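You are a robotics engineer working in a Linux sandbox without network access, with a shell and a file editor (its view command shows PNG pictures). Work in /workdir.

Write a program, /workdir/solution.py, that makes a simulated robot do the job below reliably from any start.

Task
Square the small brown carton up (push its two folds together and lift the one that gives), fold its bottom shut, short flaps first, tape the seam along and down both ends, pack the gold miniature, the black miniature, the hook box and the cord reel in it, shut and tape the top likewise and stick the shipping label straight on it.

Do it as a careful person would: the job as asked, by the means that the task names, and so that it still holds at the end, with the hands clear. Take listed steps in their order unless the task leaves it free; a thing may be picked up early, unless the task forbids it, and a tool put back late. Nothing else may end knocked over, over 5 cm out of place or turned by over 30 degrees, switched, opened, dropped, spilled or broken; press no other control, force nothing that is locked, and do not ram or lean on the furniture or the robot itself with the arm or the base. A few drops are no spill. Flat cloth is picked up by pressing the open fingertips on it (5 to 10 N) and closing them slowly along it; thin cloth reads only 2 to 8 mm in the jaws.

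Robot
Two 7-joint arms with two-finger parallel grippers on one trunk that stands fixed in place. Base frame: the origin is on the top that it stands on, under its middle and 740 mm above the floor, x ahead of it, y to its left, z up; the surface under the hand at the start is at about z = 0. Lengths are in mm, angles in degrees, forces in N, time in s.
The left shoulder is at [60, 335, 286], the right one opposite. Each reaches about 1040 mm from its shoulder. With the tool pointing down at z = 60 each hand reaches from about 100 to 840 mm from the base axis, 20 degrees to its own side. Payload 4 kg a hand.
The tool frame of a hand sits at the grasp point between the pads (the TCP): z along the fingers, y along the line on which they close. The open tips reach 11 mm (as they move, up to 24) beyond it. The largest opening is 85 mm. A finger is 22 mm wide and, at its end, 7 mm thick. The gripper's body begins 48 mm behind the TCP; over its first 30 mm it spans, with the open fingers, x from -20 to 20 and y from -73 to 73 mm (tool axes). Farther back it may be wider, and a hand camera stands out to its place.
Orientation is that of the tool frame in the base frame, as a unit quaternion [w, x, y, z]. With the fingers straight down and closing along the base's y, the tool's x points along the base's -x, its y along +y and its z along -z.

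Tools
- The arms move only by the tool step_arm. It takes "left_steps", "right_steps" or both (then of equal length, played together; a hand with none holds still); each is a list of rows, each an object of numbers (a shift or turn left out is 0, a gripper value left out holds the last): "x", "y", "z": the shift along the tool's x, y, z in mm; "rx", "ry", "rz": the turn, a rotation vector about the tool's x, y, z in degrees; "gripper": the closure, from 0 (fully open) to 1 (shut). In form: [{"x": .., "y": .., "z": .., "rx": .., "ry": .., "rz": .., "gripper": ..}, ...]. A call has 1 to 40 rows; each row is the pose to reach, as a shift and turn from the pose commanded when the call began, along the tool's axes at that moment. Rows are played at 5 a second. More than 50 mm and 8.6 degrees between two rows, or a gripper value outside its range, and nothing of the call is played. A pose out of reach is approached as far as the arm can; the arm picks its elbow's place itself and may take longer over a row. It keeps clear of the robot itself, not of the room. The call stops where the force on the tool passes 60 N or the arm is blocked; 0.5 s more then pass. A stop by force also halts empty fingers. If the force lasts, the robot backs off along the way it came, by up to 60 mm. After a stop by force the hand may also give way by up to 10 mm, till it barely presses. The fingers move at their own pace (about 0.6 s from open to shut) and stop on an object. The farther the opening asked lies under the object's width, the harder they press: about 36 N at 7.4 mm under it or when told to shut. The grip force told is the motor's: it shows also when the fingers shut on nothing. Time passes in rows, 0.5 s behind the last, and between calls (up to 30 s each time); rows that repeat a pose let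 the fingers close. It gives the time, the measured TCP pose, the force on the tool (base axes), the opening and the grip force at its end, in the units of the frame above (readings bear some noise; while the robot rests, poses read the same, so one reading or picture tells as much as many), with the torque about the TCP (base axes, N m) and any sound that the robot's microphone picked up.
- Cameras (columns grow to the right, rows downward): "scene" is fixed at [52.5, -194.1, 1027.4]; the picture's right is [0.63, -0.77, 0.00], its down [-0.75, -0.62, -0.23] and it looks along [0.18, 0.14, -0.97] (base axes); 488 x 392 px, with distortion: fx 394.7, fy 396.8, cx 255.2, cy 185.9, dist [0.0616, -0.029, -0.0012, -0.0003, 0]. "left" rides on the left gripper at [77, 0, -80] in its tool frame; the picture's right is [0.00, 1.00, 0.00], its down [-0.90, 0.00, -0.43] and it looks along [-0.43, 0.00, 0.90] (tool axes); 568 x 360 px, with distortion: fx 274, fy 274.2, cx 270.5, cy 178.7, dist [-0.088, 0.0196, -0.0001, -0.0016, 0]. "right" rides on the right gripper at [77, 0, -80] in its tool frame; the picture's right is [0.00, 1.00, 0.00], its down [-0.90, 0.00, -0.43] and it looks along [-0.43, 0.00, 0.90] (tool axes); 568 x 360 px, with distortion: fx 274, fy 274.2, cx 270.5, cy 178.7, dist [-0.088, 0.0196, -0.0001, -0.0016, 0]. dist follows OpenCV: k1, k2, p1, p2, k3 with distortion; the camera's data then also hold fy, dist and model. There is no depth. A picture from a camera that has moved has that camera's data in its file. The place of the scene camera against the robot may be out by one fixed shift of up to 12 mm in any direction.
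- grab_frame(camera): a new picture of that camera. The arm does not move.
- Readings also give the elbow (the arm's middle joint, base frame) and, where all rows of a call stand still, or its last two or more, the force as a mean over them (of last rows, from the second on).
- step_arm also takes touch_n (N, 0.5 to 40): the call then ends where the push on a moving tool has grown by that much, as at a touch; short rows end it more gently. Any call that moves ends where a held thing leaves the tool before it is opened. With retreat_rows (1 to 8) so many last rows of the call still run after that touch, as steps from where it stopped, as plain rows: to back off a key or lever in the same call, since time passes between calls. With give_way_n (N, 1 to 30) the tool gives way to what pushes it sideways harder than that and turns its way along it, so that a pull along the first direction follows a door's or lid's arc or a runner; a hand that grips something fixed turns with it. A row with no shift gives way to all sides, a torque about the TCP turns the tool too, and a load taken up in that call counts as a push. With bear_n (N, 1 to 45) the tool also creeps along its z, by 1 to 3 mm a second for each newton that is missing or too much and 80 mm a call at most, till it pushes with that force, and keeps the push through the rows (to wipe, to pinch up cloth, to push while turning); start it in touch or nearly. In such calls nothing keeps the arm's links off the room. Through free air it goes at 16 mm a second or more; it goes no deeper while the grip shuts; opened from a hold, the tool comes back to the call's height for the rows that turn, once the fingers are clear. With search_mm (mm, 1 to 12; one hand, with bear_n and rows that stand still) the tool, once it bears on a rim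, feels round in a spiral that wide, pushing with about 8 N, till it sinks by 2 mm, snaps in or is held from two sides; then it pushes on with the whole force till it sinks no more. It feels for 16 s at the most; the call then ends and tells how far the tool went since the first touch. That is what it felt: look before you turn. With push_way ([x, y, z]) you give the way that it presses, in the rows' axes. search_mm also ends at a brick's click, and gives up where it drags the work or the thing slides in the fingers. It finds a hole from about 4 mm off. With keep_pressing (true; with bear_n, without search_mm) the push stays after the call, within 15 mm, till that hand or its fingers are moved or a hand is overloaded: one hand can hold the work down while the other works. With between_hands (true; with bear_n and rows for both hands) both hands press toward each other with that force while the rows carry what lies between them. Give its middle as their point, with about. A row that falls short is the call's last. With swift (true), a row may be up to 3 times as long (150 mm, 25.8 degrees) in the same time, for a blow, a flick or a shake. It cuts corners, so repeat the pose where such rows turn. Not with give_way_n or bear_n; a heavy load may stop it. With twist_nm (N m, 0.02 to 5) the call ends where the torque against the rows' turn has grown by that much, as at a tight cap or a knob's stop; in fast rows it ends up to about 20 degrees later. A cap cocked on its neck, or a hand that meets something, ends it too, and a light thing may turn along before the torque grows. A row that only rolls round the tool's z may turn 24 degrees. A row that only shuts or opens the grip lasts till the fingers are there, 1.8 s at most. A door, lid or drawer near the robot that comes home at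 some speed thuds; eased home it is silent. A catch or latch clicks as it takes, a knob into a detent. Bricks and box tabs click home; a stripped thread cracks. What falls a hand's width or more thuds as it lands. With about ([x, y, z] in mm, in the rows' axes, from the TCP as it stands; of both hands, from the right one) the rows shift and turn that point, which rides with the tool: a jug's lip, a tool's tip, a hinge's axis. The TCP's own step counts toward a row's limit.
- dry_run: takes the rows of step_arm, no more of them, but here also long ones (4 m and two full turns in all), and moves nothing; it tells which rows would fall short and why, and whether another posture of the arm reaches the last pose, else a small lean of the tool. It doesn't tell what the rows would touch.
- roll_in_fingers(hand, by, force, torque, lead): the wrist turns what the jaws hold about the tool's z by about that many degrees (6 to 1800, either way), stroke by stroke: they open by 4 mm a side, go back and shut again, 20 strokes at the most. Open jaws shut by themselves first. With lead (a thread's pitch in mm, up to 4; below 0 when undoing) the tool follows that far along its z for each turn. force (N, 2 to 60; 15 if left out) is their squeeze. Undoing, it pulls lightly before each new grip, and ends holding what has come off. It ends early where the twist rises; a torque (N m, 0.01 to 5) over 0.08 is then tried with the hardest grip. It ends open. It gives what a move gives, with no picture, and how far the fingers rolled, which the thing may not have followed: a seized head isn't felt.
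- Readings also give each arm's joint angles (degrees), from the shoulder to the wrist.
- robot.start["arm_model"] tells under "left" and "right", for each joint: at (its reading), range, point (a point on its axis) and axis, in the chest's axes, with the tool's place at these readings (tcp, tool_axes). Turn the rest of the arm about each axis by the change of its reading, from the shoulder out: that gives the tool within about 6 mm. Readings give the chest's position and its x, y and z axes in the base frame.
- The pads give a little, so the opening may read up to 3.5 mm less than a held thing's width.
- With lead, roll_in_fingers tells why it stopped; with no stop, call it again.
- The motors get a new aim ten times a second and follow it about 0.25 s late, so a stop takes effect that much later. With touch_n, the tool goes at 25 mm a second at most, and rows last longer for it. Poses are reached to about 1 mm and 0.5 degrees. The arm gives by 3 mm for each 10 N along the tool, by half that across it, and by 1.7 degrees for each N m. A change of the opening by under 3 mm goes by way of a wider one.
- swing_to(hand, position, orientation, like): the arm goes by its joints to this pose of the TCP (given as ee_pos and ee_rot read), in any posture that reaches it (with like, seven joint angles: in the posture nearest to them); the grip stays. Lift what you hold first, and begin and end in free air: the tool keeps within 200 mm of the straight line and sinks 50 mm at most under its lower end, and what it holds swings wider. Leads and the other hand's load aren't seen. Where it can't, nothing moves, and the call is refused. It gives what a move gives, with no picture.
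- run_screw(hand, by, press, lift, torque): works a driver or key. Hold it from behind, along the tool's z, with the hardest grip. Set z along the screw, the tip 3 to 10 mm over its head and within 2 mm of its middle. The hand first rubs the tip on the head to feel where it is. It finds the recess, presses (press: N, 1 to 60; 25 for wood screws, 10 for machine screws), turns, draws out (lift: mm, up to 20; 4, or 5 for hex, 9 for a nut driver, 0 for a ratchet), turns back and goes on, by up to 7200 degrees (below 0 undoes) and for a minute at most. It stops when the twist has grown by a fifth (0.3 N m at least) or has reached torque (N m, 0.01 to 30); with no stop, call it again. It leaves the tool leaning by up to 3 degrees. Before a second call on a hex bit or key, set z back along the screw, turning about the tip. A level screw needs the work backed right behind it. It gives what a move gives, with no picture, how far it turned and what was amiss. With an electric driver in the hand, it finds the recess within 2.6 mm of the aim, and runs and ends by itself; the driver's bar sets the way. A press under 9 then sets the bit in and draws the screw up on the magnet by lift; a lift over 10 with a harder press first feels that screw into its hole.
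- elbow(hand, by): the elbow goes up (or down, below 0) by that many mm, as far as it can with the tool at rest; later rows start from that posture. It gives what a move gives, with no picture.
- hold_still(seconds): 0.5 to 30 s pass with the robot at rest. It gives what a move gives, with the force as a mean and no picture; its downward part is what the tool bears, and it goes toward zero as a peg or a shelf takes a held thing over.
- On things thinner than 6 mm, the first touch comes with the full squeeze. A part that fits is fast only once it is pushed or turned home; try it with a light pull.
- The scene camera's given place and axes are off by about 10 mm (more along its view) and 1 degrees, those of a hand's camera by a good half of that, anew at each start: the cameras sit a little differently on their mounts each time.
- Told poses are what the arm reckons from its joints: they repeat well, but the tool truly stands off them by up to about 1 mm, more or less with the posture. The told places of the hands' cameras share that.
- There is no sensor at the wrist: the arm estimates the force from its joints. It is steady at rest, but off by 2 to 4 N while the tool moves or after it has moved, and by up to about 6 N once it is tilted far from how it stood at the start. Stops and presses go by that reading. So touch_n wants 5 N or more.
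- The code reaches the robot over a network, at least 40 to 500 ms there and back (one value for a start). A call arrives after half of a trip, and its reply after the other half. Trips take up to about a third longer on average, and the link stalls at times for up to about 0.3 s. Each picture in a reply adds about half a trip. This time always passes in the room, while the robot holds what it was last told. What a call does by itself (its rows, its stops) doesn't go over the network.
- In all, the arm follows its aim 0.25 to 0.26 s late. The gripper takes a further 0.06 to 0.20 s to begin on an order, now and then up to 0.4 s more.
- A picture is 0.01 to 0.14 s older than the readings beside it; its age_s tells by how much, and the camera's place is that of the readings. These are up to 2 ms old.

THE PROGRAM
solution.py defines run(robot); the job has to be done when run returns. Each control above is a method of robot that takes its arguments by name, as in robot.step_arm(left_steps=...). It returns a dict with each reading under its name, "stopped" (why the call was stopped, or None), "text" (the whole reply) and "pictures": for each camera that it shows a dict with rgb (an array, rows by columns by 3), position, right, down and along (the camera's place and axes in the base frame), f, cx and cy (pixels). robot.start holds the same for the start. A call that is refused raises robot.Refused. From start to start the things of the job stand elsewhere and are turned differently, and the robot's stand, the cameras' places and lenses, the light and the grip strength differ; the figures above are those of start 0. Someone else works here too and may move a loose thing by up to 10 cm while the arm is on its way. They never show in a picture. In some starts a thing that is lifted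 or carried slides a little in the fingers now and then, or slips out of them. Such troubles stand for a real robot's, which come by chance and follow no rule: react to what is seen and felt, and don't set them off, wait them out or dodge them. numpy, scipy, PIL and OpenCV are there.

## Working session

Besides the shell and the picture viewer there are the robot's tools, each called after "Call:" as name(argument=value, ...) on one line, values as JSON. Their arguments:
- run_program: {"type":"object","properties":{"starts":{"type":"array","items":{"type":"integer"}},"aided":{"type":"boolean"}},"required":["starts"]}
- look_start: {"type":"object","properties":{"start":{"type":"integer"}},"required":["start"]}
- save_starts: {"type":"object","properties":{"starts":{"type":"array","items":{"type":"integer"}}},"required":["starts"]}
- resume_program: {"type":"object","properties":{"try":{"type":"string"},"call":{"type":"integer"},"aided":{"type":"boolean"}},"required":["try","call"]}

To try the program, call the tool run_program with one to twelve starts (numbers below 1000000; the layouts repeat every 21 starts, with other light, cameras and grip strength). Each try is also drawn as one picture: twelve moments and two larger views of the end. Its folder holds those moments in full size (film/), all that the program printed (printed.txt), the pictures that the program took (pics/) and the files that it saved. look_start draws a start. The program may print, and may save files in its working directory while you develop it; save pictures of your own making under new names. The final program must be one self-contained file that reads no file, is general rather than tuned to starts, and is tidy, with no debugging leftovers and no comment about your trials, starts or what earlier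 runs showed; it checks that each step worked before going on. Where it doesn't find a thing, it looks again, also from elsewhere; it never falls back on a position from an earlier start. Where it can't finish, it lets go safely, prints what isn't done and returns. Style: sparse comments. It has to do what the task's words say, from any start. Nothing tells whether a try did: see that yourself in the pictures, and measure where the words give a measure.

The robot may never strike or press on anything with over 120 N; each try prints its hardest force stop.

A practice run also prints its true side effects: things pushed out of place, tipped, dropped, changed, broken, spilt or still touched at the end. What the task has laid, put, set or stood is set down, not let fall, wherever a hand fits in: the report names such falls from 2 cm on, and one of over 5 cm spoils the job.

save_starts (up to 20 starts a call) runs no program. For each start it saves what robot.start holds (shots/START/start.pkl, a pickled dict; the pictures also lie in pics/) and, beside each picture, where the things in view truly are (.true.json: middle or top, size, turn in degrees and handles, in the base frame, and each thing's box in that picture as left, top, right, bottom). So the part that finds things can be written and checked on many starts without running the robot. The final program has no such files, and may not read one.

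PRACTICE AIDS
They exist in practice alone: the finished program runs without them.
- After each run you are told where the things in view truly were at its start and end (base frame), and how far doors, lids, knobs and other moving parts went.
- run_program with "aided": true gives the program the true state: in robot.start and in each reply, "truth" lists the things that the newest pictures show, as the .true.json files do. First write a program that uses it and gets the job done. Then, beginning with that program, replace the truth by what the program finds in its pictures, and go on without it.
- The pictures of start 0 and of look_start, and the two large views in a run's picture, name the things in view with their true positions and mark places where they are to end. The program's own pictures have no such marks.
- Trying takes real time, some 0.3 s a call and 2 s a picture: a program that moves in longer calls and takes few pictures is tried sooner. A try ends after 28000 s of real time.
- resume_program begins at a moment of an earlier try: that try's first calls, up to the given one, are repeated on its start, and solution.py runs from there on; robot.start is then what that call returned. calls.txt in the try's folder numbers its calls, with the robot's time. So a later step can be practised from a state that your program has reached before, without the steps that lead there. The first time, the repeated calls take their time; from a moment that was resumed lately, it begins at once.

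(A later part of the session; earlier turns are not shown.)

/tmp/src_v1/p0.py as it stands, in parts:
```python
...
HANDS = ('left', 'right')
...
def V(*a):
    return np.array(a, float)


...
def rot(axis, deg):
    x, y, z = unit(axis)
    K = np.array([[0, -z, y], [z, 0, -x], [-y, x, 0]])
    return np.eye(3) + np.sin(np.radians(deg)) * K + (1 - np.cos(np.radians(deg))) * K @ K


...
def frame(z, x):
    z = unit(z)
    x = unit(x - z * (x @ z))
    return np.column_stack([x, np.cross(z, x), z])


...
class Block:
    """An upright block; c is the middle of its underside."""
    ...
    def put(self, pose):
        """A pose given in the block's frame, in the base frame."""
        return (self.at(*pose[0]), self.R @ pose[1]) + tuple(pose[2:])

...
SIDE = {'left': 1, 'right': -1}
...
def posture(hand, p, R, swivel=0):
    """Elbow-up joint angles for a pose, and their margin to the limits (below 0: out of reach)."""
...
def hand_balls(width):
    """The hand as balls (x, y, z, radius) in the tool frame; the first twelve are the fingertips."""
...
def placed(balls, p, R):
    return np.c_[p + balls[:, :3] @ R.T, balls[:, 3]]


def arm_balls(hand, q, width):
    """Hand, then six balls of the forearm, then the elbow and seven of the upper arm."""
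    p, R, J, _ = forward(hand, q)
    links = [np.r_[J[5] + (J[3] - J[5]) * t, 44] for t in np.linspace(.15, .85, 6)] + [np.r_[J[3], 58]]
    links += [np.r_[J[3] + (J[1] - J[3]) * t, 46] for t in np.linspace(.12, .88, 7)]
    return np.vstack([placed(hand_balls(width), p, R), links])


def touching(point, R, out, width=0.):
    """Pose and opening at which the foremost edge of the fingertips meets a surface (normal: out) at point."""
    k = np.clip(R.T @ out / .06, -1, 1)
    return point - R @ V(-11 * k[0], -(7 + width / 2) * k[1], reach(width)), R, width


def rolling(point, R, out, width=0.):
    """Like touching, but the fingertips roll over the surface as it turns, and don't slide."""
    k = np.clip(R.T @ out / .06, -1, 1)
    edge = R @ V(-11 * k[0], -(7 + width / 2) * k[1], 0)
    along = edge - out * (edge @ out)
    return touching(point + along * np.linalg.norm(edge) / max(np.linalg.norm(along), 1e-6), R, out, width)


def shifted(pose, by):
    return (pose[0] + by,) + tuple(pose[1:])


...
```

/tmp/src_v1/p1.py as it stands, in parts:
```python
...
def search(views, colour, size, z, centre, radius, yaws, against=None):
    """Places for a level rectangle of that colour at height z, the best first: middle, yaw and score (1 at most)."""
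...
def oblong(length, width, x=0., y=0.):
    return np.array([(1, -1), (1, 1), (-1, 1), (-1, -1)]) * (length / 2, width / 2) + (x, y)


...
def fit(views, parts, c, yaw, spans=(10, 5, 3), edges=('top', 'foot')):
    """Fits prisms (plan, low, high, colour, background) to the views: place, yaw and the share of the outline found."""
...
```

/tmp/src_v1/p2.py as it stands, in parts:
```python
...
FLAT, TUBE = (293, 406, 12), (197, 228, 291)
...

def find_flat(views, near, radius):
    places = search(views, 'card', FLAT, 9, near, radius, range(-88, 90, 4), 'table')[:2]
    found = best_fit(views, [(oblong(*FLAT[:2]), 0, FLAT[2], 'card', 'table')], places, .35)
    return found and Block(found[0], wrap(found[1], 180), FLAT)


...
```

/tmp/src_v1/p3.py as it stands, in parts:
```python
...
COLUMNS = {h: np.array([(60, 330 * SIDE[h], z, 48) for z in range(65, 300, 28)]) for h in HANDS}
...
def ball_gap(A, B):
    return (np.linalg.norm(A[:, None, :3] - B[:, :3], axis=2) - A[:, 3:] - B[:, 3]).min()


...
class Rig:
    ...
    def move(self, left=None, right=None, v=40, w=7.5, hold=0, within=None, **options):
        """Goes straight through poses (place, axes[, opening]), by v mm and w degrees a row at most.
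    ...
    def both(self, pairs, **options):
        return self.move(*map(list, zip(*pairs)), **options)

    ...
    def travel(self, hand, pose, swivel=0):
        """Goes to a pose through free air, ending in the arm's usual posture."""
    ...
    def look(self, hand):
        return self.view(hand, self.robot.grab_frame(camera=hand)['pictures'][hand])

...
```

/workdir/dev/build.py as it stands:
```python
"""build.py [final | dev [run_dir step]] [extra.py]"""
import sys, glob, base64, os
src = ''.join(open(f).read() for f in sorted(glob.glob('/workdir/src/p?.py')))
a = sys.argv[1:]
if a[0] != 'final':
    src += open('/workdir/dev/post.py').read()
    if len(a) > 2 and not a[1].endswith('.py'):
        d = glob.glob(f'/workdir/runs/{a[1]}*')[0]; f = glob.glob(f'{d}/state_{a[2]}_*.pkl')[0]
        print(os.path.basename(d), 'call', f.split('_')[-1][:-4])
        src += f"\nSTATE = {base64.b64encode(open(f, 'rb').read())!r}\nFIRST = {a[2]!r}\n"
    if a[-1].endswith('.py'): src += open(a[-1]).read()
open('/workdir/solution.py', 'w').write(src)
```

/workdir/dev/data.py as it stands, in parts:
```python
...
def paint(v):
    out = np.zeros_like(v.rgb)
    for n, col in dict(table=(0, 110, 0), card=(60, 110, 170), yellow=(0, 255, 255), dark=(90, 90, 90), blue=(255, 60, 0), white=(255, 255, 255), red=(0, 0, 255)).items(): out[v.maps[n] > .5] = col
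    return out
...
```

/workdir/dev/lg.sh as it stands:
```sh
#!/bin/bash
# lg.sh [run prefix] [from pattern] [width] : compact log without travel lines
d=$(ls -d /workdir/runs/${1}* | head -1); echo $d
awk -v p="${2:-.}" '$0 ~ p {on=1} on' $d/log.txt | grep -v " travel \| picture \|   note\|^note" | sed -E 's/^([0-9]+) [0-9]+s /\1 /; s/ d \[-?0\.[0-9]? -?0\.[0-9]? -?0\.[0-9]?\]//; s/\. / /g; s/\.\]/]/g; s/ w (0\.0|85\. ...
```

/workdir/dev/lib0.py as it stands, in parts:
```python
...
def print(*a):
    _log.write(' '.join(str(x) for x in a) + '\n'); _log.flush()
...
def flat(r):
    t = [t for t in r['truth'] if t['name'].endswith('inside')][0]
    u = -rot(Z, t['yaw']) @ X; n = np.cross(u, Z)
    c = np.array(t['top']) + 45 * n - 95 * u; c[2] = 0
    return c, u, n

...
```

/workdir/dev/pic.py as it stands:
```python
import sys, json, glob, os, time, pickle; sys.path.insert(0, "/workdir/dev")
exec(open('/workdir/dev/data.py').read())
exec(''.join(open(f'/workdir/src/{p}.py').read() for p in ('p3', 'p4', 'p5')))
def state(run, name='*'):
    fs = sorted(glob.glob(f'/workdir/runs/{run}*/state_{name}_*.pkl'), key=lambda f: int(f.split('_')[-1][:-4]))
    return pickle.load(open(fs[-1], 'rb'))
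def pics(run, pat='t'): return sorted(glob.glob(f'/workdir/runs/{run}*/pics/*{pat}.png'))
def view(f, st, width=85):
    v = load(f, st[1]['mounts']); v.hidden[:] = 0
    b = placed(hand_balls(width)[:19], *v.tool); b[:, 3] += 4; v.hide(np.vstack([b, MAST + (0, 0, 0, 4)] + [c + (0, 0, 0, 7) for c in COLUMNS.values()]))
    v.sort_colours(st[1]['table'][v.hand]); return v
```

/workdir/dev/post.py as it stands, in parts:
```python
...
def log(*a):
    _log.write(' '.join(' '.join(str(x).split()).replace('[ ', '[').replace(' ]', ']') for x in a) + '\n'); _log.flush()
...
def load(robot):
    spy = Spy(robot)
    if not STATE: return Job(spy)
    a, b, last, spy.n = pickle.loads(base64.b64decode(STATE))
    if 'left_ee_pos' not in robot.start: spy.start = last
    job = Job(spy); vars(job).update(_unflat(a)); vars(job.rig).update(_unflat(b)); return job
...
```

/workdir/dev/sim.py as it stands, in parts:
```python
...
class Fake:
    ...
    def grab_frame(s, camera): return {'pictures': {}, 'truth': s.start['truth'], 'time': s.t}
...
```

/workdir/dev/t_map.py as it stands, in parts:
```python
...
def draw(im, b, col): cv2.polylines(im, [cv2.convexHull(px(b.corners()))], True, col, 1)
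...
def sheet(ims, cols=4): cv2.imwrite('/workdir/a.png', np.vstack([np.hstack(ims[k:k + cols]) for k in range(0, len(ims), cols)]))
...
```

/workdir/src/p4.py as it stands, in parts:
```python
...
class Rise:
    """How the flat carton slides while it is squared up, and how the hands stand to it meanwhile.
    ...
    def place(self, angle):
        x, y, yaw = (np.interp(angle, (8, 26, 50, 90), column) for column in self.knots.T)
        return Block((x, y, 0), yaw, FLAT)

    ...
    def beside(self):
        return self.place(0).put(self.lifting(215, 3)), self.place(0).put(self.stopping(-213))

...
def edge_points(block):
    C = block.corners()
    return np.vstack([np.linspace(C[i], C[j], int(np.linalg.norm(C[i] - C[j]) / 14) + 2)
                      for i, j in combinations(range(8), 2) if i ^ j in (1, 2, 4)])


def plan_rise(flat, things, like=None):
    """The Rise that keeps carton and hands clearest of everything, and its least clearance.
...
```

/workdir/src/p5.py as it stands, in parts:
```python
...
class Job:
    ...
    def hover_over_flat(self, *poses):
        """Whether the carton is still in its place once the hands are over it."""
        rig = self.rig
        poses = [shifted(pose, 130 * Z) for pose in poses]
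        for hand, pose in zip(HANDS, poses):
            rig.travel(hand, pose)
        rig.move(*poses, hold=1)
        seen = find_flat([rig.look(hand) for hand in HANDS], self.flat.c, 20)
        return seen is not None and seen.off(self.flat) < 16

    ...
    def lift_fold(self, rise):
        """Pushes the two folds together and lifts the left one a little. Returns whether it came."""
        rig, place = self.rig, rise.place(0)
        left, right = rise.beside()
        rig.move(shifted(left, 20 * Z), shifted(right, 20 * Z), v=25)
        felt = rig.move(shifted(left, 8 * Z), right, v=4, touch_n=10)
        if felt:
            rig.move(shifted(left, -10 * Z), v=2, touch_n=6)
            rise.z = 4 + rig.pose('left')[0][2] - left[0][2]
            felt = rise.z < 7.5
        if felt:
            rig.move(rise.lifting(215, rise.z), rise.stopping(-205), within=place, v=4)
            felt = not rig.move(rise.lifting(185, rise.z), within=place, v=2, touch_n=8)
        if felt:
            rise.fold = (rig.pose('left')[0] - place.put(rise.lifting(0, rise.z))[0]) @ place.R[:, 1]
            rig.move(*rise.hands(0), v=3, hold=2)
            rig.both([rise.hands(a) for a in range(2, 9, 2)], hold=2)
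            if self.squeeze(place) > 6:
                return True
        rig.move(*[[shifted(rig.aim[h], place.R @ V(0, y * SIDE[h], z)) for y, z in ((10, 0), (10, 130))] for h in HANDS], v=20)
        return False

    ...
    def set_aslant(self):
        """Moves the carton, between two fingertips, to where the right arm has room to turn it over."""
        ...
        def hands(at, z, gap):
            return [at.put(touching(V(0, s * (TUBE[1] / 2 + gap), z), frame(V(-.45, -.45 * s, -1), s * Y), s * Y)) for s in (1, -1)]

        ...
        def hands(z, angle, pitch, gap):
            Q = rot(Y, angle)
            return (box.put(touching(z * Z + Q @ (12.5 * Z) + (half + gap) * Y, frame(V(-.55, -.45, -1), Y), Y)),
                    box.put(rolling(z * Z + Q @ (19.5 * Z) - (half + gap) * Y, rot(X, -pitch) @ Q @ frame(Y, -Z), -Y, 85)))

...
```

```bash
cd /workdir; bash dev/lg.sh 063_start11 "== 1" 170 | head -90; cat dev/sim2.py | head -120
```

```text
/workdir/runs/063_start11
== 1 square the carton up
= plan_rise [153.7 -155.4 -10.4] [185.9 -150.7 -31.3] 5.6
31 hover_over_flat:1167 l [181 -110 141]
T W=2
= find_flat [144.1 -120.3 0] -7.7 [293 406 12] q [0.35]
34 slide:1180 l [181 -110 36]
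35 slide:1181 l [181 -112 23] d [-0.2 -1.9 5.9] F [-2 1 12] w 86.0
36 slide:1183 l [192 -141 122]
= find_flat [153.5 -149.8 0] -8.3 [293 406 12] q [0.69]
= plan_rise [153.5 -149.8 -8.3] [187.7 -152 -30.7] 5.6
43 hover_over_flat:1167 l [193 46 159] w 45.2
43 hover_over_flat:1167 r [173 -379 156]
T W=2 body[169,-54,2]/-99/0
= find_flat None
47 measure_flat:1156 l [224 -5 310]
T W=2
50 measure_flat:1156 r [257 -259 310]
= find_flat [153.8 -149.4 0] -8.3 [293 406 12] q [0.67]
= plan_rise [143.1 -158.3 -8] [188.6 -151 -31.3] 5.6
= plan_rise [153.8 -149.4 -8.3] [189 -151.1 -31.3] 5.6
54 hover_over_flat:1167 l [195 46 160] w 45.2
54 hover_over_flat:1167 r [165 -378 155]
T W=2 body[169,-54,2]/-99/0
= find_flat None
58 measure_flat:1156 l [225 -5 310]
T W=2
61 measure_flat:1156 r [257 -259 311]
= find_flat [153.6 -149.8 0] -8.3 [293 406 12] q [0.69]
= plan_rise [143 -158.3 -8] [188.6 -151.1 -31.3] 5.6
= plan_rise [153.6 -149.8 -8.3] [188.8 -151.3 -31.3] 5.6
65 hover_over_flat:1167 l [195 46 160] w 45.2
65 hover_over_flat:1167 r [166 -379 155]
T W=2 body[169,-54,2]/-99/0
= find_flat None
69 measure_flat:1156 l [225 -6 310]
T W=2
72 measure_flat:1156 r [257 -259 311]
= find_flat [153.7 -149.6 0] -8.3 [293 406 12] q [0.67]
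= plan_rise [143.1 -158.3 -8] [188.6 -151.1 -31.3] 5.6
= plan_rise [153.7 -149.6 -8.3] [188.9 -151.2 -31.3] 5.6
76 hover_over_flat:1167 l [195 46 159] w 45.2
76 hover_over_flat:1167 r [166 -378 155]
T W=2 body[169,-54,2]/-99/0
= find_flat None
80 measure_flat:1156 l [224 -6 310]
T W=2
83 measure_flat:1156 r [257 -259 311]
= find_flat [153.8 -149.4 0] -8.3 [293 406 12] q [0.7]
TROUBLE the carton's fold didn't rise
"""sim2.py starts... : solution.py (dev build) on the kinematic stand-in, with true places instead of pictures."""
import sys, os, time; sys.path.insert(0, '/workdir/dev')
from sim import *
from lay import carton
src = open('/workdir/solution.py').read(); os.makedirs(f'/tmp/s{sys.argv[1]}', exist_ok=True); os.chdir(f'/tmp/s{sys.argv[1]}')
from scene import true_things
VERBOSE = len(sys.argv) == 2 and not os.environ.get('Q')
for i in map(int, sys.argv[1:]):
    g = {'SIM': True}; exec(src, g); f = Fake(i, VERBOSE); B = g['Block']; V = g['V']; Rig, Job = g['Rig'], g['Job']
    T, leaf = true_things(g, i)
    if os.environ.get('LAST'): g['LAST'] = int(os.environ['LAST'])
    class Pic:
        def sort_colours(s, t): pass
    Rig.view = lambda *a: Pic(); Rig.look = lambda *a: Pic()
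    g['calibrate'] = g['table_colour'] = lambda *a: 0
    g['find_flat'] = lambda *a: job[0].flat or T['carton']; g['find_label'] = lambda *a: T['label']; g['find_gun'] = lambda *a: T['tape gun']
    g['find_board'] = lambda *a: T['board']; g['find_item'] = lambda v, n, *a: T[n]; g['find_leaflet'] = lambda p: leaf
    g['find_box'] = lambda v, guess, *a: guess; g['hub_in_hand'] = g['label_in_hand'] = lambda *a: np.zeros(4); g['tape_on_end'] = lambda *a: np.ones(6)
    name = lambda k=2: sys._getframe(k).f_code.co_name
    give, move, grip, width = Rig.give, Rig.move, Rig.grip, Rig.width
    Rig.give = lambda s, h, *p: give(s, h, *p) if name() in ('move', '_show') else V(0, (9 if s.aim[h][0][1] > -150 else -9) if p else 5 * g['SIDE'][h], 0) + V(3, 0, 0) * (h == 'left')
    def mv(s, left=None, right=None, **k):
        if name() == 'lift_fold' and k.get('touch_n') in (6, 8):
            p, R = s.aim['left']; move(s, (p - V(0, 0, 9) if k['touch_n'] == 6 else p - 14 * k['within'].R[:, 1], R)); return False
        return move(s, left, right, **k)
    Rig.move = mv
    Rig.grip = lambda s, h, w: (grip(s, h, 22 if w == 0 else w + 9 * (w + 9 in (24, 45, 52, 70))), width(s, h))[1]
    Rig.width = lambda s, h: max(width(s, h), 2)
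    if os.environ.get('SKIP'):
        def stand(s): s.box = B((0, 0, 0), 0, g['TUBE']); s.box = s.work_place(); s.note('carton', s.box); s.locate(False)
        Job.square = lambda s: 0; Job.stand = stand
    check = f.check; fixed = {k: f.obs[k] for k in ('table', 'rwall', 'bwall', 'cabinet')}; job = []
    init = Job.__init__
    def init2(s, r): init(s, r); job.append(s)
    Job.__init__ = init2
    def chk(hands):
        rig = job[0].rig; f.obs = dict(fixed); f.carton = None
        f.obs['mast'] = lambda P: np.minimum(g['BRACKET'].distance(P), (np.linalg.norm(P[:, None] - g['MAST'][:, :3], axis=2) - g['MAST'][:, 3]).min(1))
        for n, bl in rig.things.items():
            if n == 'carton':
                if f.tag.endswith('*'): f.obs[n] = bl[0].distance
            elif not (n == 'tape gun' and 'gun' in f.tag or n in ('label', 'feeder') and 'label' in f.tag or n in g['ITEMS'] and ('pack' in f.tag or 'pick' in f.tag) or n == 'board' and ('pack' in f.tag or 'pick' in f.tag)):
                f.obs[n] = lambda P, bl=bl: np.min([b.distance(P) for b in bl], 0)
        f.load = {h: x for h, x in rig.load.items() if len(x)}; check(hands)
    f.check = chk; t = time.time(); g['run'](f)
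    W = {}
    for (tg, k), v in f.worst.items():
        if v < (4 if '.q' in k else 6) and k != 'arms camera/knuckle': key = tg.split(':')[0] + '*' * tg.endswith('*'), k; W[key] = min(W.get(key, (99,)), (v, tg.split(':')[-1]))
    print(i, f'{f.t:.0f}s cpu {time.time()-t:.0f}', *[l.strip()[11:] for l in open('log.txt') if '= plan_rise' in l][-1:], *[f'{t}{v[1]}:{k}={v[0]:.0f}' for (t, k), v in W.items()])
```

```bash
cd /workdir; ls runs/063_start11/pics | tr '\n' ' '; cat dev/mont.py; cat dev/data.py | head -60; cat dev/sim.py | head -120
```

```text
000_left.json 000_left.png 000_right.json 000_right.png 000_scene.json 000_scene.png 007_left.json 007_left.png 010_left.json 010_left.png 015_left.json 015_left.png 017_left.json 017_left.png 021_right.json 021_right.png 025_right.json 025_right.png 031_right.json 031_right.png 033_right.json 033_right.png 037_right.json 037_right.png 044_left.json 044_left.png 045_right.json 045_right.png 052_left.json 052_left.png 054_right.json 054_right.png 060_left.json 060_left.png 061_right.json 061_right.png 065_left.json 065_left.png 068_right.json 068_right.png 073_left.json 073_left.png 074_right.json 074_right.png 078_left.json 078_left.png 081_right.json 081_right.png 086_left.json 086_left.png 087_right.json 087_right.png 091_left.json 091_left.png 094_right.json 094_right.png 099_left.json 099_left.png 100_right.json 100_right.png 103_left.json 103_left.png 107_right.json 107_right.png 108_scene.json 108_scene.png import sys, cv2, numpy as np, glob, os
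# usage: mont.py out cols scale [flip] files...
out, cols, sc = sys.argv[1], int(sys.argv[2]), float(sys.argv[3])
fs = sys.argv[4:]; flip = fs[0] == 'flip'
if flip: fs = fs[1:]
ims = []
for f in fs:
    im = cv2.imread(f)
    if flip and 'scene' not in f: im = im[::-1, ::-1]
    im = cv2.resize(im, None, fx=sc, fy=sc, interpolation=cv2.INTER_CUBIC if sc > 1 else cv2.INTER_AREA)
    cv2.putText(im, os.path.basename(f)[:-4], (4, 16), 0, 0.5, (0, 255, 255), 1)
    ims.append(im)
H = max(i.shape[0] for i in ims); W = max(i.shape[1] for i in ims)
rows = -(-len(ims) // cols)
M = np.zeros((H * rows, W * cols, 3), np.uint8)
for k, im in enumerate(ims):
    r, c = divmod(k, cols); M[r * H:r * H + im.shape[0], c * W:c * W + im.shape[1]] = im
cv2.imwrite(out, M)
import sys, json, glob, os, time, numpy as np, cv2
np.set_printoptions(precision=1, suppress=True, linewidth=170)
exec(''.join(open(f'/workdir/src/{p}.py').read() for p in ('p0', 'p1', 'p2')))
def load(f, mounts):
    d = json.load(open(f[:-4] + '.json')); d['rgb'] = cv2.imread(f)[:, :, ::-1].copy(); h = 'left' if 'left' in f else 'right'
    v = View(d, mounts[h]); v.name = os.path.basename(f)[:-4]; v.hand = h
    p, R = v.told; Rt = R @ np.array([[0, 1, 0], [-.903, 0, -.43], [-.43, 0, .903]]); v.tool = p - Rt @ CAMERA, Rt
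    b = placed(hand_balls(85)[:19], *v.tool); b[:, 3] += 4; v.hide(b)
    for y in (-330, 330): v.hide(np.array([(60, y, z, 55) for z in range(60, 330, 30)]))
    return v
def run_views(d, mounts=None):
    mounts = mounts or {h: np.zeros(6) for h in HANDS}
    return [load(f, mounts) for f in sorted(glob.glob(d + '/pics/*t.png'))], mounts
from lay import carton
def ready(d):
    m = {h: V(*x) for h, x in json.load(open(d + '/mounts.json')).items()}; vs, _ = run_views(d, m)
    for h in HANDS:
        t = table_colour([v for v in vs if v.hand == h])
        for v in vs:
            if v.hand == h: v.sort_colours(t)
    return vs, json.load(open(d + '/truth.json'))
def paint(v):
    out = np.zeros_like(v.rgb)
    for n, col in dict(table=(0, 110, 0), card=(60, 110, 170), yellow=(0, 255, 255), dark=(90, 90, 90), blue=(255, 60, 0), white=(255, 255, 255), red=(0, 0, 255)).items(): out[v.maps[n] > .5] = col
    return out
def sheet(ims, cols, sc=1., out='/workdir/m0.png'):
    ims = [cv2.resize(np.ascontiguousarray(i), None, fx=sc, fy=sc, interpolation=cv2.INTER_AREA if sc < 1 else cv2.INTER_CUBIC) for i in ims]
    while len(ims) % cols: ims.append(ims[0] * 0)
    cv2.imwrite(out, np.vstack([np.hstack(ims[i:i + cols]) for i in range(0, len(ims), cols)]))
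def draw(v, P, im=None, col=(255, 0, 255)):
    im = np.ascontiguousarray(v.rgb[..., ::-1]) if im is None else im
    for u in v.pixels(np.asarray(P, float)).reshape(-1, 2): cv2.circle(im, tuple(np.int32(np.clip(u, -999, 999) * 16).tolist()), 12, col, -1, cv2.LINE_AA, 4)
    return im
"""offline kinematic stand-in for the robot: min-norm IK + clearance report."""
import numpy as np, pickle, sys
from scipy.spatial.transform import Rotation as Rot
sys.path.insert(0, '/workdir/dev')
from lay import layout
X, Y, Z = np.eye(3)
def rot(a, d):
    x, y, z = a; t = np.radians(d); K = np.array([[0, -z, y], [z, 0, -x], [-y, x, 0]])
    return np.eye(3) + np.sin(t) * K + (1 - np.cos(t)) * K @ K
def rv(R):
    v = np.array([R[2, 1] - R[1, 2], R[0, 2] - R[2, 0], R[1, 0] - R[0, 1]]) / 2; s = np.linalg.norm(v); c = (np.trace(R) - 1) / 2
    if c < -0.9: return Rot.from_matrix(R).as_rotvec()
    return v * (np.arctan2(s, c) / s if s > 1e-9 else 1)
def rm(v):
    a = np.linalg.norm(v); return rot(v / a, np.degrees(a)) if a > 1e-9 else np.eye(3)
JP = np.array([[60, 330, 157.6], [60, 335.4, 285.9], [60, 341.8, 496.3], [60, 335.4, 706.6], [60, 329, 915], [60, 328.8, 1021], [60, 328.7, 1188.4], [60, 328.7, 1330.5]])
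JA = np.array([-Z, Y, Z, Y, Z, Y, Z])
LO = np.array([-175, -126, -175, 2, -175, -117, -175.]); HI = np.array([175, 126, 175, 145, 175, 117, 175.])
def fk(h, q):
    m = np.array([1, 1 if h == 'left' else -1, 1]); P = JP * m; A = JA * m * m[1]
    R = np.eye(3); p = P[0]; pts = []; axes = []
    for j in range(7):
        pts.append(p); axes.append(R @ A[j]); R = R @ rot(A[j], q[j]); p = p + R @ (P[j + 1] - P[j])
    return p, R @ np.diag([-1., -1, 1]), np.array(pts), np.array(axes)
def track(h, q, pt, Rt, its=3):
    for it in range(its):
        p1, R1, pts, ax = fk(h, q)
        e = np.r_[(pt - p1) / 300, rv(Rt @ R1.T)]
        if np.abs(e).max() < 3e-4: break
        J = np.vstack([np.cross(ax, p1 - pts).T / 300, ax.T])
        dq = J.T @ np.linalg.solve(J @ J.T + 2e-4 * np.eye(6), e)
        q = q + np.degrees(dq * min(1, 0.3 / np.abs(dq).max()))
    return q
def spheres(h, q, w):
    p, R, pts, ax = fk(h, q); r = np.interp(w, [0, 20, 45, 65, 85], [24, 23.7, 21.5, 17.5, 11]); k = 43 + w * 0.12
    S = [(x, s * (w / 2 + 4), z, 5.5, 0) for s in (-1, 1) for x in (-6, 6) for z in (r - 5, r - 18, r - 32)]
    S += [(0, s * (w / 2 + 12), r - 48, 14, 1) for s in (-1, 1)] + [(0, y, -65, 20, 1) for y in (-k, -k / 2, 0, k / 2, k)]
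    S += [(0, 0, -105, 40, 2), (0, 0, -135, 42, 2), (80, 0, -88, 19, 3), (55, 0, -105, 16, 3), (42, 20, -152, 25, 4), (42, -20, -152, 25, 4)]
    S += [(0, 0, z, 42, 5) for z in (-180, -225, -270)] + [(0, 0, -309, 50, 5)]
    S = np.array(S); S[:, :3] = p + S[:, :3] @ R.T
    A = [np.r_[pts[5] + (pts[3] - pts[5]) * t, 44, 6] for t in np.linspace(.15, .85, 6)] + [np.r_[pts[3], 58, 7]]
    A += [np.r_[pts[3] + (pts[1] - pts[3]) * t, 46, 8] for t in np.linspace(.12, .88, 7)]
    A += [np.r_[pts[1][:2], z, 48, 9] for z in (286, 230, 175, 120, 70)]
    return np.vstack([S, A])
PART = 'finger knuckle body camera bump wrist forearm elbow upper column'.split()
def dbox(P, c, R, half):
    d = np.abs((P - c) @ R) - half
    return np.linalg.norm(np.maximum(d, 0), axis=1) + np.minimum(d.max(1), 0)
def dseg(P, a, b):
    t = np.clip((P - a) @ (b - a) / ((b - a) @ (b - a)), 0, 1); return np.linalg.norm(P - a - t[:, None] * (b - a), axis=1)
class Refused(Exception): pass
class Fake:
    Refused = Refused
    def __init__(s, i, verbose=True):
        s.start = pickle.load(open(f'/workdir/shots/{i}/start.pkl', 'rb')); s.L = L = layout(i); L.setdefault('red tape gun', dict(name='red tape gun', centre=[130, -481, 29], size=[307, 125, 58], yaw=5)); s.start['truth'] = list(L.values())
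        s.q = {h: np.array(s.start[h + '_joint angles'], float) for h in ('left', 'right')}; s.w = {'left': 85., 'right': 85.}
        s.cmd = {h: fk(h, s.q[h])[:2] for h in s.q}; s.t = 0; s.verbose = verbose; s.worst = {}; s.tag = ''
        s.obs = {'table': lambda P: P[:, 2], 'rwall': lambda P: P[:, 1] + 700, 'bwall': lambda P: 750 - P[:, 0],
                 'cabinet': lambda P: dbox(P, np.array([630, 0, 1085.]), np.eye(3), np.array([300, 1000, 300.])),
                 'mast': lambda P: np.minimum(np.minimum(dseg(P, np.zeros(3), 60 * Z) - 52, dbox(P, np.array([20, 0, 100.]), np.eye(3), np.array([60, 45, 12.]))), dseg(P, 100 * Z, np.array([-165, 0, 900.])) - 24)}
        for n, t in L.items():
            if n in ('shipping label', 'label feeder', 'gold miniature', 'black miniature', 'hook box', 'cord reel', 'order board', 'red tape gun'):
                s.obs[n] = lambda P, t=t: dbox(P, np.array(t['centre']), rot(Z, t['yaw']), np.array(t['size']) / 2)
        t = L['carton leaflet']
        def leaf(P, t=t):
            Q = (P - np.r_[t['centre'][:2], 0]) @ rot(Z, t['yaw'])
            d = np.c_[np.abs(Q[:, 0]) - 210, (np.abs(Q[:, 1]) * 265 + Q[:, 2] * 96 - 96 * 265) / 282, Q[:, 2] - 265]
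            return np.linalg.norm(np.maximum(d, 0), axis=1) + np.minimum(d.max(1), 0)
        s.obs['leaflet'] = leaf; s.carton = None; s.load = {}; s.path = []
    def note(s, k, v):
        if v < s.now.get(k, 1e9): s.now[k] = v
    def check(s, hands):
        S = {h: spheres(h, s.q[h], s.w[h]) for h in s.q}
        for h, (pts) in s.load.items():
            p, R = fk(h, s.q[h])[:2]; S[h] = np.vstack([S[h], np.c_[p + pts[:, :3] @ R.T, pts[:, 3], np.zeros(len(pts))]])
        for h in hands:
            A = S[h]; A = A[A[:, 4] < 9]
            for n, f in s.obs.items():
                d = f(A[:, :3]) - A[:, 3]
                if n == 'table': d[A[:, 4] == 0] += 99
                i = d.argmin(); s.note(f'{h[0]}.{PART[int(A[i, 4])]}/{n}', d[i])
            if s.carton is not None:
                B = A[A[:, 4] > 0]; d = dbox(B[:, :3], *s.carton) - B[:, 3]; i = d.argmin(); s.note(f'{h[0]}.{PART[int(B[i, 4])]}/carton', d[i] + 10)
            B = A[A[:, 4] <= 5]; C = S[h][S[h][:, 4] >= 8]
            d = np.linalg.norm(B[:, None, :3] - C[None, :, :3], axis=2) - B[:, 3:4] - C[:, 3]; s.note(f'{h[0]}.self', d.min() - 10)
            m = np.minimum(s.q[h] - LO, HI - s.q[h]); s.note(f'{h[0]}.q{m.argmin() + 1}', m.min() if m.min() < 6 else 99)
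            s.note(f'{h[0]}.short', 21 - np.linalg.norm(fk(h, s.q[h])[0] - s.aim[h]) / 2)
        A, B = S['left'], S['right']; d = np.linalg.norm(A[:, None, :3] - B[None, :, :3], axis=2) - A[:, 3:4] - B[:, 3]
        i, j = np.unravel_index(d.argmin(), d.shape); s.note(f'arms {PART[int(A[i, 4])]}/{PART[int(B[j, 4])]}', d.min() - 5)
    def reply(s, hands=(), what=''):
        r = {'stopped': None, 'text': '', 'time': s.t, 'pictures': {}, 'truth': s.start['truth']}
        for h in s.q:
            p, R, pts, _ = fk(h, s.q[h]); x, y, z, w = Rot.from_matrix(R).as_quat()
            r.update({h + '_ee_pos': p, h + '_ee_rot': [w, x, y, z], h + '_force': [0, 0, 0], h + '_torque': [0, 0, 0], h + '_grip_width': s.w[h], h + '_grip_force': 0, h + '_joint angles': s.q[h].copy(), h + '_elbow': pts[3]})
        if hands:
            bad = {k: v for k, v in s.now.items() if v < 20}
            for k, v in bad.items(): s.worst[s.tag, k] = min(v, s.worst.get((s.tag, k), 99))
            if s.verbose: print(f'{s.t:6.1f} {s.tag} {what}', *[f"{h[0]}{np.round(s.q[h]).astype(int).tolist()}".replace(' ', '') for h in hands], *[f'{k}={v:.0f}' for k, v in bad.items()])
        return r
    def step_arm(s, left_steps=None, right_steps=None, **kw):
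        rows = {h: x for h, x in (('left', left_steps), ('right', right_steps)) if x}; s.now = {}; base = dict(s.cmd); s.aim = {}
        n = len(next(iter(rows.values()))); assert n <= 40
        for i in range(n):
            for h in rows:
                r = rows[h][i]; p0, R0 = base[h]
                p = p0 + R0 @ [r.get(k, 0) for k in 'xyz']; R = R0 @ rm(np.radians([r.get(k, 0) for k in ('rx', 'ry', 'rz')]))
                a = np.degrees(rv(s.cmd[h][1].T @ R))
                assert np.linalg.norm(p - s.cmd[h][0]) <= 50 and (np.linalg.norm(a) <= 8.6 or (np.hypot(*a[:2]) < .01 and abs(a[2]) <= 24)), 'row too long'
                s.q[h] = track(h, s.q[h], p, R, 5); s.cmd[h] = p, R; s.aim[h] = p
                if 'gripper' in r: s.w[h] = 85 * (1 - r['gripper'])
            s.check(list(rows)); s.t += 0.2
        s.t += 0.7
        return s.reply(list(rows))
    def swing_to(s, hand, position, orientation, like=None):
        w, x, y, z = orientation; R = Rot.from_quat([x, y, z, w]).as_matrix(); p = np.array(position); s.now = {}
        q1 = track(hand, np.array(like if like is not None else s.q[hand], float), p, R, 40); q0 = s.q[hand]; s.aim = {}
        for k in np.linspace(0, 1, 15):
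            s.q[hand] = q0 + (q1 - q0) * k; s.aim[hand] = p if k == 1 else fk(hand, s.q[hand])[0]; s.check([hand])
        s.cmd[hand] = p, R; s.t += 1 + np.abs(q1 - q0).max() / 20
        return s.reply([hand], 'swing')
```

```bash
cd /workdir; P=runs/063_start11/pics; python3 dev/mont.py m0.png 3 0.8 $P/044_left.png $P/045_right.png $P/060_left.png $P/061_right.png $P/065_left.png $P/068_right.png
```

```text
(no output)
```

View /workdir/m0.png

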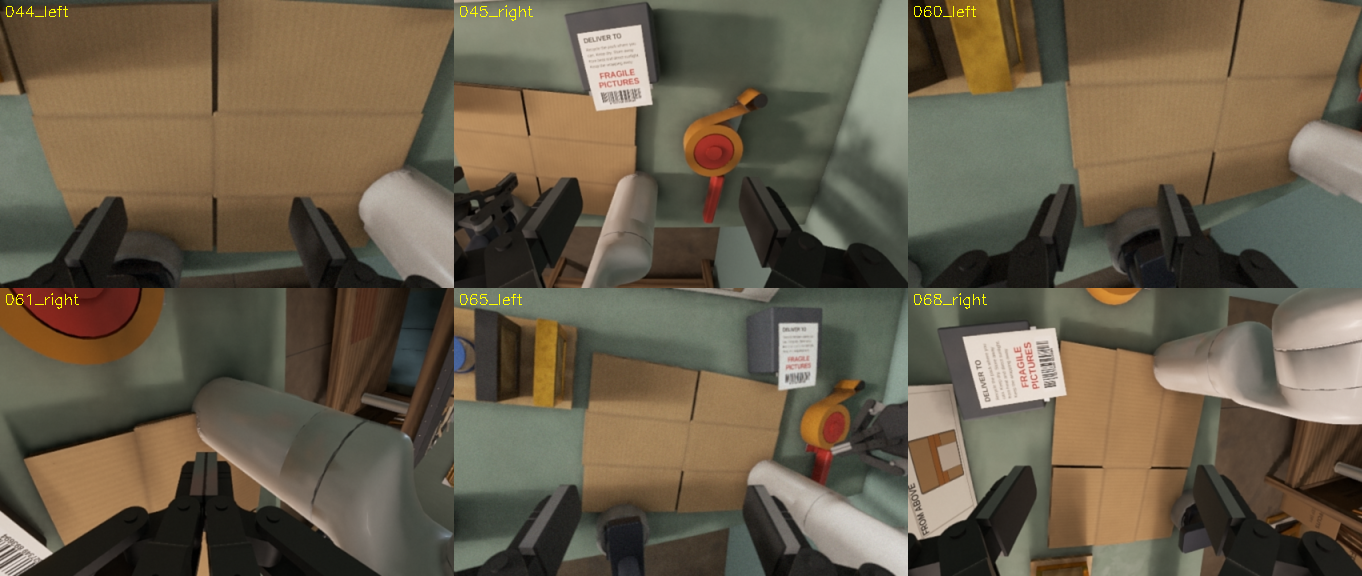

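```bash
cd /workdir; cat > /tmp/a1.py <<'E'
exec(open('/workdir/dev/pic.py').read())
import re
def unflat(x):
    if isinstance(x, tuple) and len(x) == 4 and isinstance(x[0], str) and x[0] == 'Block': return Block(*x[1:])
    if isinstance(x, tuple) and len(x) == 4 and isinstance(x[0], str) and x[0] == 'Rise':
        r = Rise(x[1]); r.fold, r.z = x[2:]; return r
    if isinstance(x, dict): return {k: unflat(v) for k, v in x.items()}
    return [unflat(v) for v in x] if isinstance(x, list) else x
for s in (21,3,4,14,11,22,2,27,7,8,10,15):
    run=f'063_start{s}/'[:-1]
    d=f'/workdir/runs/{run}'
    f2=glob.glob(d+'/state_2_*.pkl')
    if f2: rise=unflat(pickle.load(open(f2[0],'rb'))[0])['rise']
    else:
        st=pickle.load(open(glob.glob(d+'/state_1_*.pkl')[0],'rb')); job=unflat(st[0]); things=unflat(st[1])['things']
        r0,_=plan_rise(job['flat'],things)
        m=[l for l in open(d+'/log.txt') if '= plan_rise' in l][-1]; k=[float(x) for x in re.findall(r'-?[\d.]+',m)[:3]]
        rise,_=plan_rise(Block((k[0],k[1],0),k[2],FLAT),things,r0)
    p,R,_=rise.beside()[1]; out=[]
    for pp in (p, p+20*Z, p+130*Z, p-130*R[:,2]):
        q,m=posture('right',pp,R); A=arm_balls('right',q,0)
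        out.append(f"{ball_gap(A[:-14],COLUMNS['right']):.0f}/{ball_gap(A[:-14],A[-7:]):.0f}/q4={q[3]:.0f}")
    g=min(ball_gap(placed(hand_balls(0),*rise.hands(a)[1][:2]),COLUMNS['right']) for a in Rise.ANGLES)
    print(s,'ok' if f2 else '--',p,R[:,2]*10,*out,f'rise {g:.0f}')
E
python3 /tmp/a1.py
```

```text
21 -- [ 148.5 -371.4   25. ] [-5.9  1.5 -7.9] 36/119/q4=137 35/119/q4=137 29/66/q4=133 108/133/q4=121 rise 32
3 -- [ 100.1 -410.    23.1] [-6.4  2.9 -7.1] 34/124/q4=136 27/123/q4=136 20/63/q4=134 100/138/q4=119 rise 25
4 -- [ 152.  -376.5   24.3] [-6.4  1.  -7.6] 44/129/q4=134 39/128/q4=135 33/70/q4=131 116/143/q4=118 rise 37
14 -- [ 144.8 -359.7   23.3] [-6.8  1.1 -7.2] 36/132/q4=134 27/131/q4=134 20/64/q4=132 110/144/q4=117 rise 29
11 -- [ 173.7 -379.    25.9] [-5.5  0.8 -8.3] 57/124/q4=136 56/125/q4=136 55/81/q4=131 127/142/q4=120 rise 33
22 ok [ 161.5 -374.8   26. ] [-5.5  0.9 -8.3] 44/115/q4=138 43/115/q4=138 43/72/q4=133 113/132/q4=122 rise 34
2 ok [ 156.3 -386.7   24.6] [-6.3  0.8 -7.8] 51/130/q4=134 47/129/q4=134 42/75/q4=131 121/145/q4=118 rise 34
27 ok [ 142.4 -420.7   26. ] [-5.4  1.2 -8.3] 55/115/q4=138 55/116/q4=138 54/80/q4=133 117/136/q4=122 rise 33
7 ok [ 161.6 -403.6   26.5] [-5.   1.2 -8.6] 55/115/q4=138 55/115/q4=138 55/81/q4=133 118/135/q4=123 rise 37
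8 ok [ 173.8 -382.6   27. ] [-4.8  0.6 -8.7] 52/110/q4=140 52/111/q4=139 52/80/q4=133 113/131/q4=124 rise 36
10 ok [ 160.  -423.6   25.4] [-5.8  0.8 -8.1] 72/131/q4=134 72/131/q4=134 68/91/q4=130 135/152/q4=118 rise 34
15 ok [ 151.2 -382.5   24.5] [-6.1  1.9 -7.7] 46/130/q4=134 41/129/q4=134 36/71/q4=131 118/144/q4=118 rise 34
```

```bash
cd /workdir; cat > /tmp/a2.py <<'E'
exec(open('/workdir/dev/pic.py').read())
st=state('063_start11','1'); P='/workdir/runs/063_start11/pics/'
vs=[view(P+'060_left.png',st,45),view(P+'061_right.png',st,0)]
c=V(153.5,-149.8,0)
for v in (vs, vs[:1], vs[1:]):
    print(search(v,'card',FLAT,9,c,20,range(-88,90,4),'table')[:2], fit(v,[(oblong(*FLAT[:2]), 0, FLAT[2], 'card', 'table')],c,-8.3))
B=Block(c,-8.3,FLAT)
sheet([draw(v,edge_points(B)) for v in vs]+[paint(v) for v in vs],2)
E
python3 /tmp/a2.py
```

```text
[(array([ 147.5, -149.8,    0. ]), -8, np.float32(0.5874693))] (array([ 152.9, -146.7,    0. ]), np.float64(-7.748006079517957), np.float64(0.24242424242424243))
[(array([ 147.5, -143.8,    0. ]), -8, np.float32(0.7721333))] (array([ 152.5, -143.7,    0. ]), np.float64(-10.559930064045432), np.float64(0.3333333333333333))
[(array([ 153.5, -155.8,    0. ]), -8, np.float32(0.13701095))] (array([ 153.4, -146.5,    0. ]), np.float64(-7.826802672346162), np.float64(0.7419354838709677))
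```

View /workdir/m0.png

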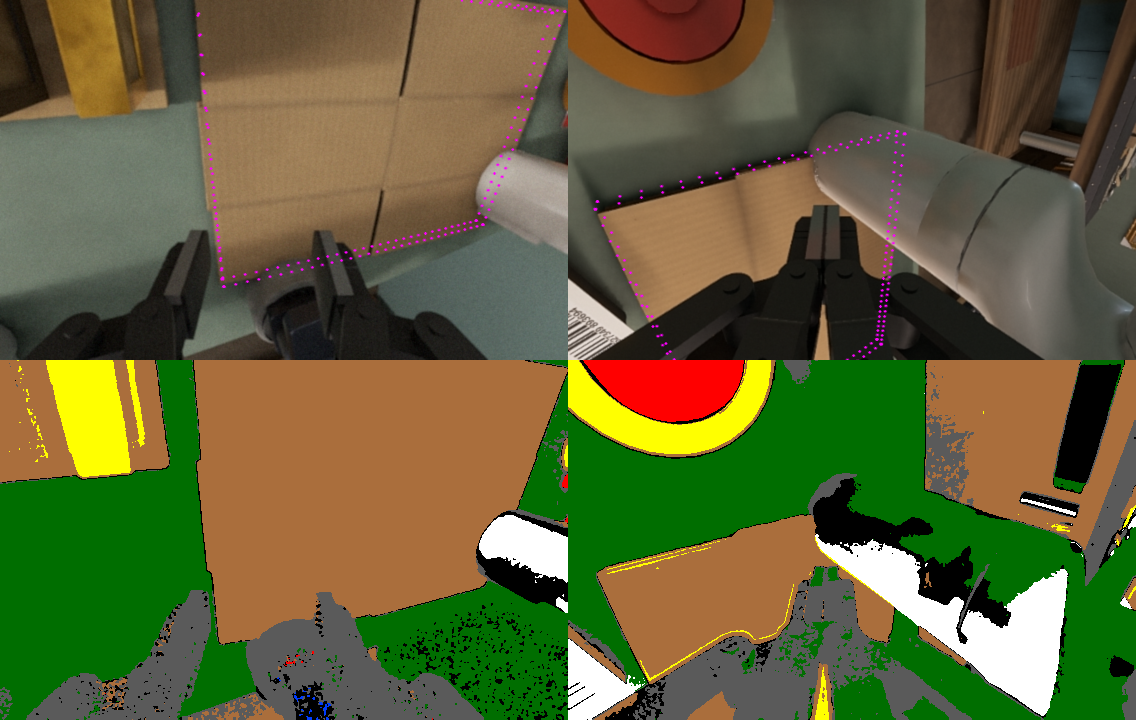

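```bash
cd /workdir; for s in 22 7 2 15; do bash dev/lg.sh 063_start$s "== 4" 190 | awk '/== 5/{exit} {print}' | grep -v "set_aslant" | head -32; done
```

```text
/workdir/runs/063_start22
== 4 turn it over
T W=88 body[333,-95,146]/90/90
T W=88 body[357,-77,146]/106/90
T W=88 body[357,-77,147]/106/90
177 turn_over:1489 l [230 56 238]
177 turn_over:1489 r [302 -249 237]
178 turn_over:1490 l [229 55 128]
178 turn_over:1490 r [302 -249 127]
179 turn_over:1491 l [236 33 128]
179 turn_over:1491 r [296 -227 127]
180 turn_over:1492 l [235 29 128] d [-2.1 2.3 0.2] F [-2 6 1]
180 turn_over:1492 r [296 -224 127] d [2 -3.3 -0.4] F [2 -6 0]
T W=88 body[356,-76,147]/106/90
182 turn_over:1497 l [237 30 112] d [-0.2 2.7 0.7] F [0 3 3]
182 turn_over:1497 r [296 -224 97] d [1.9 -3.1 1.1] F [2 -5 4] w 86.4
T W=88 body[199,-120,46]/104/63 rT=4
183 turn_over:1499 l [237 29 102] d [-0.3 2.5 0.5] F [1 5 4]
183 turn_over:1499 r [296 -224 88] d [2.1 -2.8 0.9] F [4 -5 5] w 86.4
T W=88 body[198,-120,47]/104/67 rT=4
184 STOP stopped in row 4 (right hand): the held thing left the tool; the commanded pose is now the measured one ('l', [236.0, 33.5, 102.7], [-0.1, -1.7, 1.0]) ('r', [296.2, -227.2, 86.8], [
185 turn_over:1501 l [232 45 102] F [0 -4 0]
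185 turn_over:1501 r [300 -239 87]
T W=88 body[215,-113,52]/103/90
185 turn_over:1501 l [232 45 102] F [0 -4 0]
185 turn_over:1501 r [300 -239 87]
186 turn_over:1502 l [231 46 273]
186 turn_over:1502 r [310 -278 133]
192 carry:1277 l [354 -76 253] w 67.8
192 carry:1277 r [170 -124 253] w 68.5
193 carry:1278 l [354 -75 188] F [0 -3 1] w 67.8
193 carry:1278 r [170 -124 188] w 68.5
/workdir/runs/063_start7
== 4 turn it over
T W=88 body[347,-94,147]/90/90
T W=88 body[356,-77,146]/106/90
T W=88 body[356,-77,147]/106/90
183 turn_over:1489 l [230 56 238]
183 turn_over:1489 r [302 -250 237]
184 turn_over:1490 l [230 56 128]
184 turn_over:1490 r [302 -249 127]
T W=88 body[356,-77,147]/106/90 order board[266,164,6]/-76/0
185 turn_over:1491 l [236 32 129]
185 turn_over:1491 r [296 -227 127]
T W=88 body[356,-77,147]/106/90
186 turn_over:1492 l [236 29 129] d [-1.5 2.5 0.6] F [-3 7 1]
186 turn_over:1492 r [296 -224 127] d [1.9 -2.9 0] F [2 -4 -1]
T W=88 body[356,-76,147]/106/90
188 turn_over:1497 l [238 29 113] d [1.4 2.5 1.9] F [-1 10 5]
188 turn_over:1497 r [296 -224 97] d [1.5 -3.6 1.1] F [1 -6 3] w 86.5
T W=88 body[215,-116,40]/104/50
189 turn_over:1499 l [239 29 104] d [1.5 2.2 2.1] F [0 10 6]
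189 turn_over:1499 r [296 -224 88] d [1.9 -3.1 1.3] F [3 -8 4] w 86.8
T W=88 body[215,-116,41]/104/52
190 STOP stopped in row 3 (right hand): the held thing left the tool; the commanded pose is now the measured one ('l', [235.9, 32.4, 102.3], [-0.6, 1.2, 2.0]) ('r', [294.9, -226.2, 86.8], [0
191 turn_over:1501 l [232 45 103]
191 turn_over:1501 r [300 -240 88]
T W=88 body[245,-106,52]/104/90
191 turn_over:1501 l [232 45 103]
191 turn_over:1501 r [300 -240 88]
192 turn_over:1502 l [231 46 273] d [-0.9 1 0.2]
192 turn_over:1502 r [310 -278 133]
199 carry:1277 l [354 -75 253] w 68.3
199 carry:1277 r [170 -124 253] w 68.3
/workdir/runs/063_start2
== 4 turn it over
T W=88 body[336,-96,147]/90/90
T W=88 body[356,-77,146]/105/90
T W=88 body[356,-77,147]/105/90
180 turn_over:1489 l [230 55 238]
180 turn_over:1489 r [301 -249 237]
181 turn_over:1490 l [229 56 128]
181 turn_over:1490 r [302 -249 127]
182 turn_over:1491 l [235 32 128]
182 turn_over:1491 r [296 -227 127]
183 turn_over:1492 l [236 29 128] d [-1.4 2.4 0.1] F [-1 9 2]
183 turn_over:1492 r [296 -224 128] d [1.4 -3.1 0.3] F [3 -6 0]
T W=88 body[355,-76,147]/106/90
185 turn_over:1497 l [237 29 112] d [-0.2 2.5 0.5] F [-2 7 3]
185 turn_over:1497 r [296 -224 97] d [1.3 -3 0.8] F [4 -6 2] w 86.4
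T W=88 body[195,-120,48]/104/68
186 turn_over:1499 l [236 29 102] d [-0.8 2 0.3] F [-2 8 3]
186 turn_over:1499 r [296 -224 87] d [1.1 -3.1 0.2] F [3 -6 2] w 86.4
T W=88 body[191,-121,50]/104/73
187 turn_over:1501 l [232 46 104]
187 turn_over:1501 r [299 -240 88]
T W=88 body[198,-117,52]/103/90
188 turn_over:1502 l [231 46 274] d [-0.8 0.9 1]
188 turn_over:1502 r [310 -278 133]
195 carry:1277 l [354 -75 252] w 67.9
195 carry:1277 r [170 -125 252] w 67.9
196 carry:1278 l [354 -76 188] w 67.9
196 carry:1278 r [170 -125 188] w 67.9
197 carry:1279 l [355 -75 188] d [1 0.5 -0.5] F [4 0 -1] w 3.5
197 carry:1279 r [170 -124 189] d [-0.6 0.1 1] F [-2 -1 4] w 3.5
T W=88 bT=-6 body[175,-123,52]/105/83 fT=6
/workdir/runs/063_start15
== 4 turn it over
T W=88 body[344,-96,147]/91/90
T W=88 body[356,-78,146]/106/90
T W=88 body[355,-78,147]/105/90
180 turn_over:1489 l [230 55 238]
180 turn_over:1489 r [302 -250 237]
181 turn_over:1490 l [230 55 128]
181 turn_over:1490 r [301 -249 127]
182 turn_over:1491 l [235 32 128]
182 turn_over:1491 r [296 -226 128]
183 turn_over:1492 l [235 30 128] d [-2 2.8 -0.4] F [-1 8 0]
183 turn_over:1492 r [296 -224 127] d [1.9 -3.2 -0.3] F [3 -6 0]
T W=88 body[355,-77,147]/106/90
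185 turn_over:1497 l [236 30 112] d [-0.6 2.9 0.9] F [1 6 3]
185 turn_over:1497 r [296 -224 96] d [1.4 -3.5 -0.3] F [3 -7 0]
T W=88 body[176,-124,51]/103/79
186 turn_over:1499 l [237 30 103] d [-0.5 2.8 0.8] F [1 7 3]
186 turn_over:1499 r [295 -225 86] d [1 -3.7 -0.7] F [3 -7 -1]
T W=88 body[172,-124,53]/102/84
187 turn_over:1501 l [232 46 103]
187 turn_over:1501 r [299 -239 88]
T W=88 body[173,-123,52]/103/90
188 turn_over:1502 l [232 46 273]
188 turn_over:1502 r [310 -278 133]
195 carry:1277 l [353 -75 253] w 68.0
195 carry:1277 r [170 -124 253] w 68.4
196 carry:1278 l [353 -75 188] w 68.0
196 carry:1278 r [170 -125 188] w 68.4
197 carry:1279 l [354 -75 188] w 3.6
197 carry:1279 r [169 -125 188] w 3.6
T W=88 body[169,-125,52]/105/90
```

```bash
cd /workdir; python3 - <<'E'
import re
p='/workdir/src/p5.py'; s=open(p).read()
s=s.replace("""        poses = [shifted(pose, 130 * Z) for pose in poses]
""","""        poses = [shifted(pose, -135 * pose[1][:, 2]) for pose in poses]
""")
s=s.replace("seen = find_flat([rig.look(hand) for hand in HANDS], self.flat.c, 20)","seen = find_flat([rig.look(hand) for hand in HANDS], self.flat.c, 24, .1)")
s=s.replace("""        rig.move(*[[shifted(rig.aim[h], place.R @ V(0, y * SIDE[h], z)) for y, z in ((10, 0), (10, 130))] for h in HANDS], v=20)
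""","""        apart = [shifted(rig.aim[h], 10 * SIDE[h] * place.R[:, 1]) for h in HANDS]
        rig.move(*[[pose, shifted(pose, 20 * Z), shifted(pose, -135 * pose[1][:, 2])] for pose in apart], v=20)
""")
open(p,'w').write(s)
p='/workdir/src/p2.py'; s=open(p).read()
s=s.replace("""def find_flat(views, near, radius):""","""def find_flat(views, near, radius, least=.35):""").replace("""FLAT[2], 'card', 'table')], places, .35)""","""FLAT[2], 'card', 'table')], places, least)""")
open(p,'w').write(s)
E
cat > /tmp/x_turn.py <<'E'
GAP = -4
def custom(job, rig):
    self = job
    self.set_aslant()
    box = self.box
    middle, half = box.size[2] / 2, TUBE[1] / 2
    def hands(z, angle, pitch, gap):
        Q = rot(Y, angle)
        return (box.put(touching(z * Z + Q @ (12.5 * Z) + (half + gap) * Y, frame(V(-.55, -.45, -1), Y), Y)),
                box.put(rolling(z * Z + Q @ (19.5 * Z) - (half + gap) * Y, rot(X, -pitch) @ Q @ frame(Y, -Z), -Y, 85)))
    hover = [shifted(pose, 110 * Z) for pose in hands(middle, 0, 35, 25)]
    for hand, pose in zip(HANDS, hover):
        rig.travel(hand, pose)
    rig.move(*hover, hold=2)
    rig.move(*hands(middle, 0, 35, 25), v=25)
    rig.move(*hands(middle, 0, 35, 2), v=8)
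    rig.move(*hands(middle, 0, 35, GAP), v=3, hold=2)
    rig.both([hands(middle + (175 - middle) * k, 0, 35 * (1 - k), GAP) for k in np.linspace(0, 1, 9)[1:]])
    for a in range(0, 180, 30):
        rig.both([hands(175, angle, 0, GAP) for angle in range(a + 6, a + 31, 6)]); log('angle', a + 30, rig.last['right_torque'], rig.last['left_torque'])
        if a in (30, 90): rig.robot.grab_frame(camera='scene')
    rig.both([hands(175 + (middle - 167) * k, 180, 33 * k, GAP) for k in np.linspace(0, 1, 9)[1:]])
    rig.robot.grab_frame(camera='scene')
E
python3 dev/build.py dev 063_start7 4 /tmp/x_turn.py
```

```text
063_start7 call 171
```

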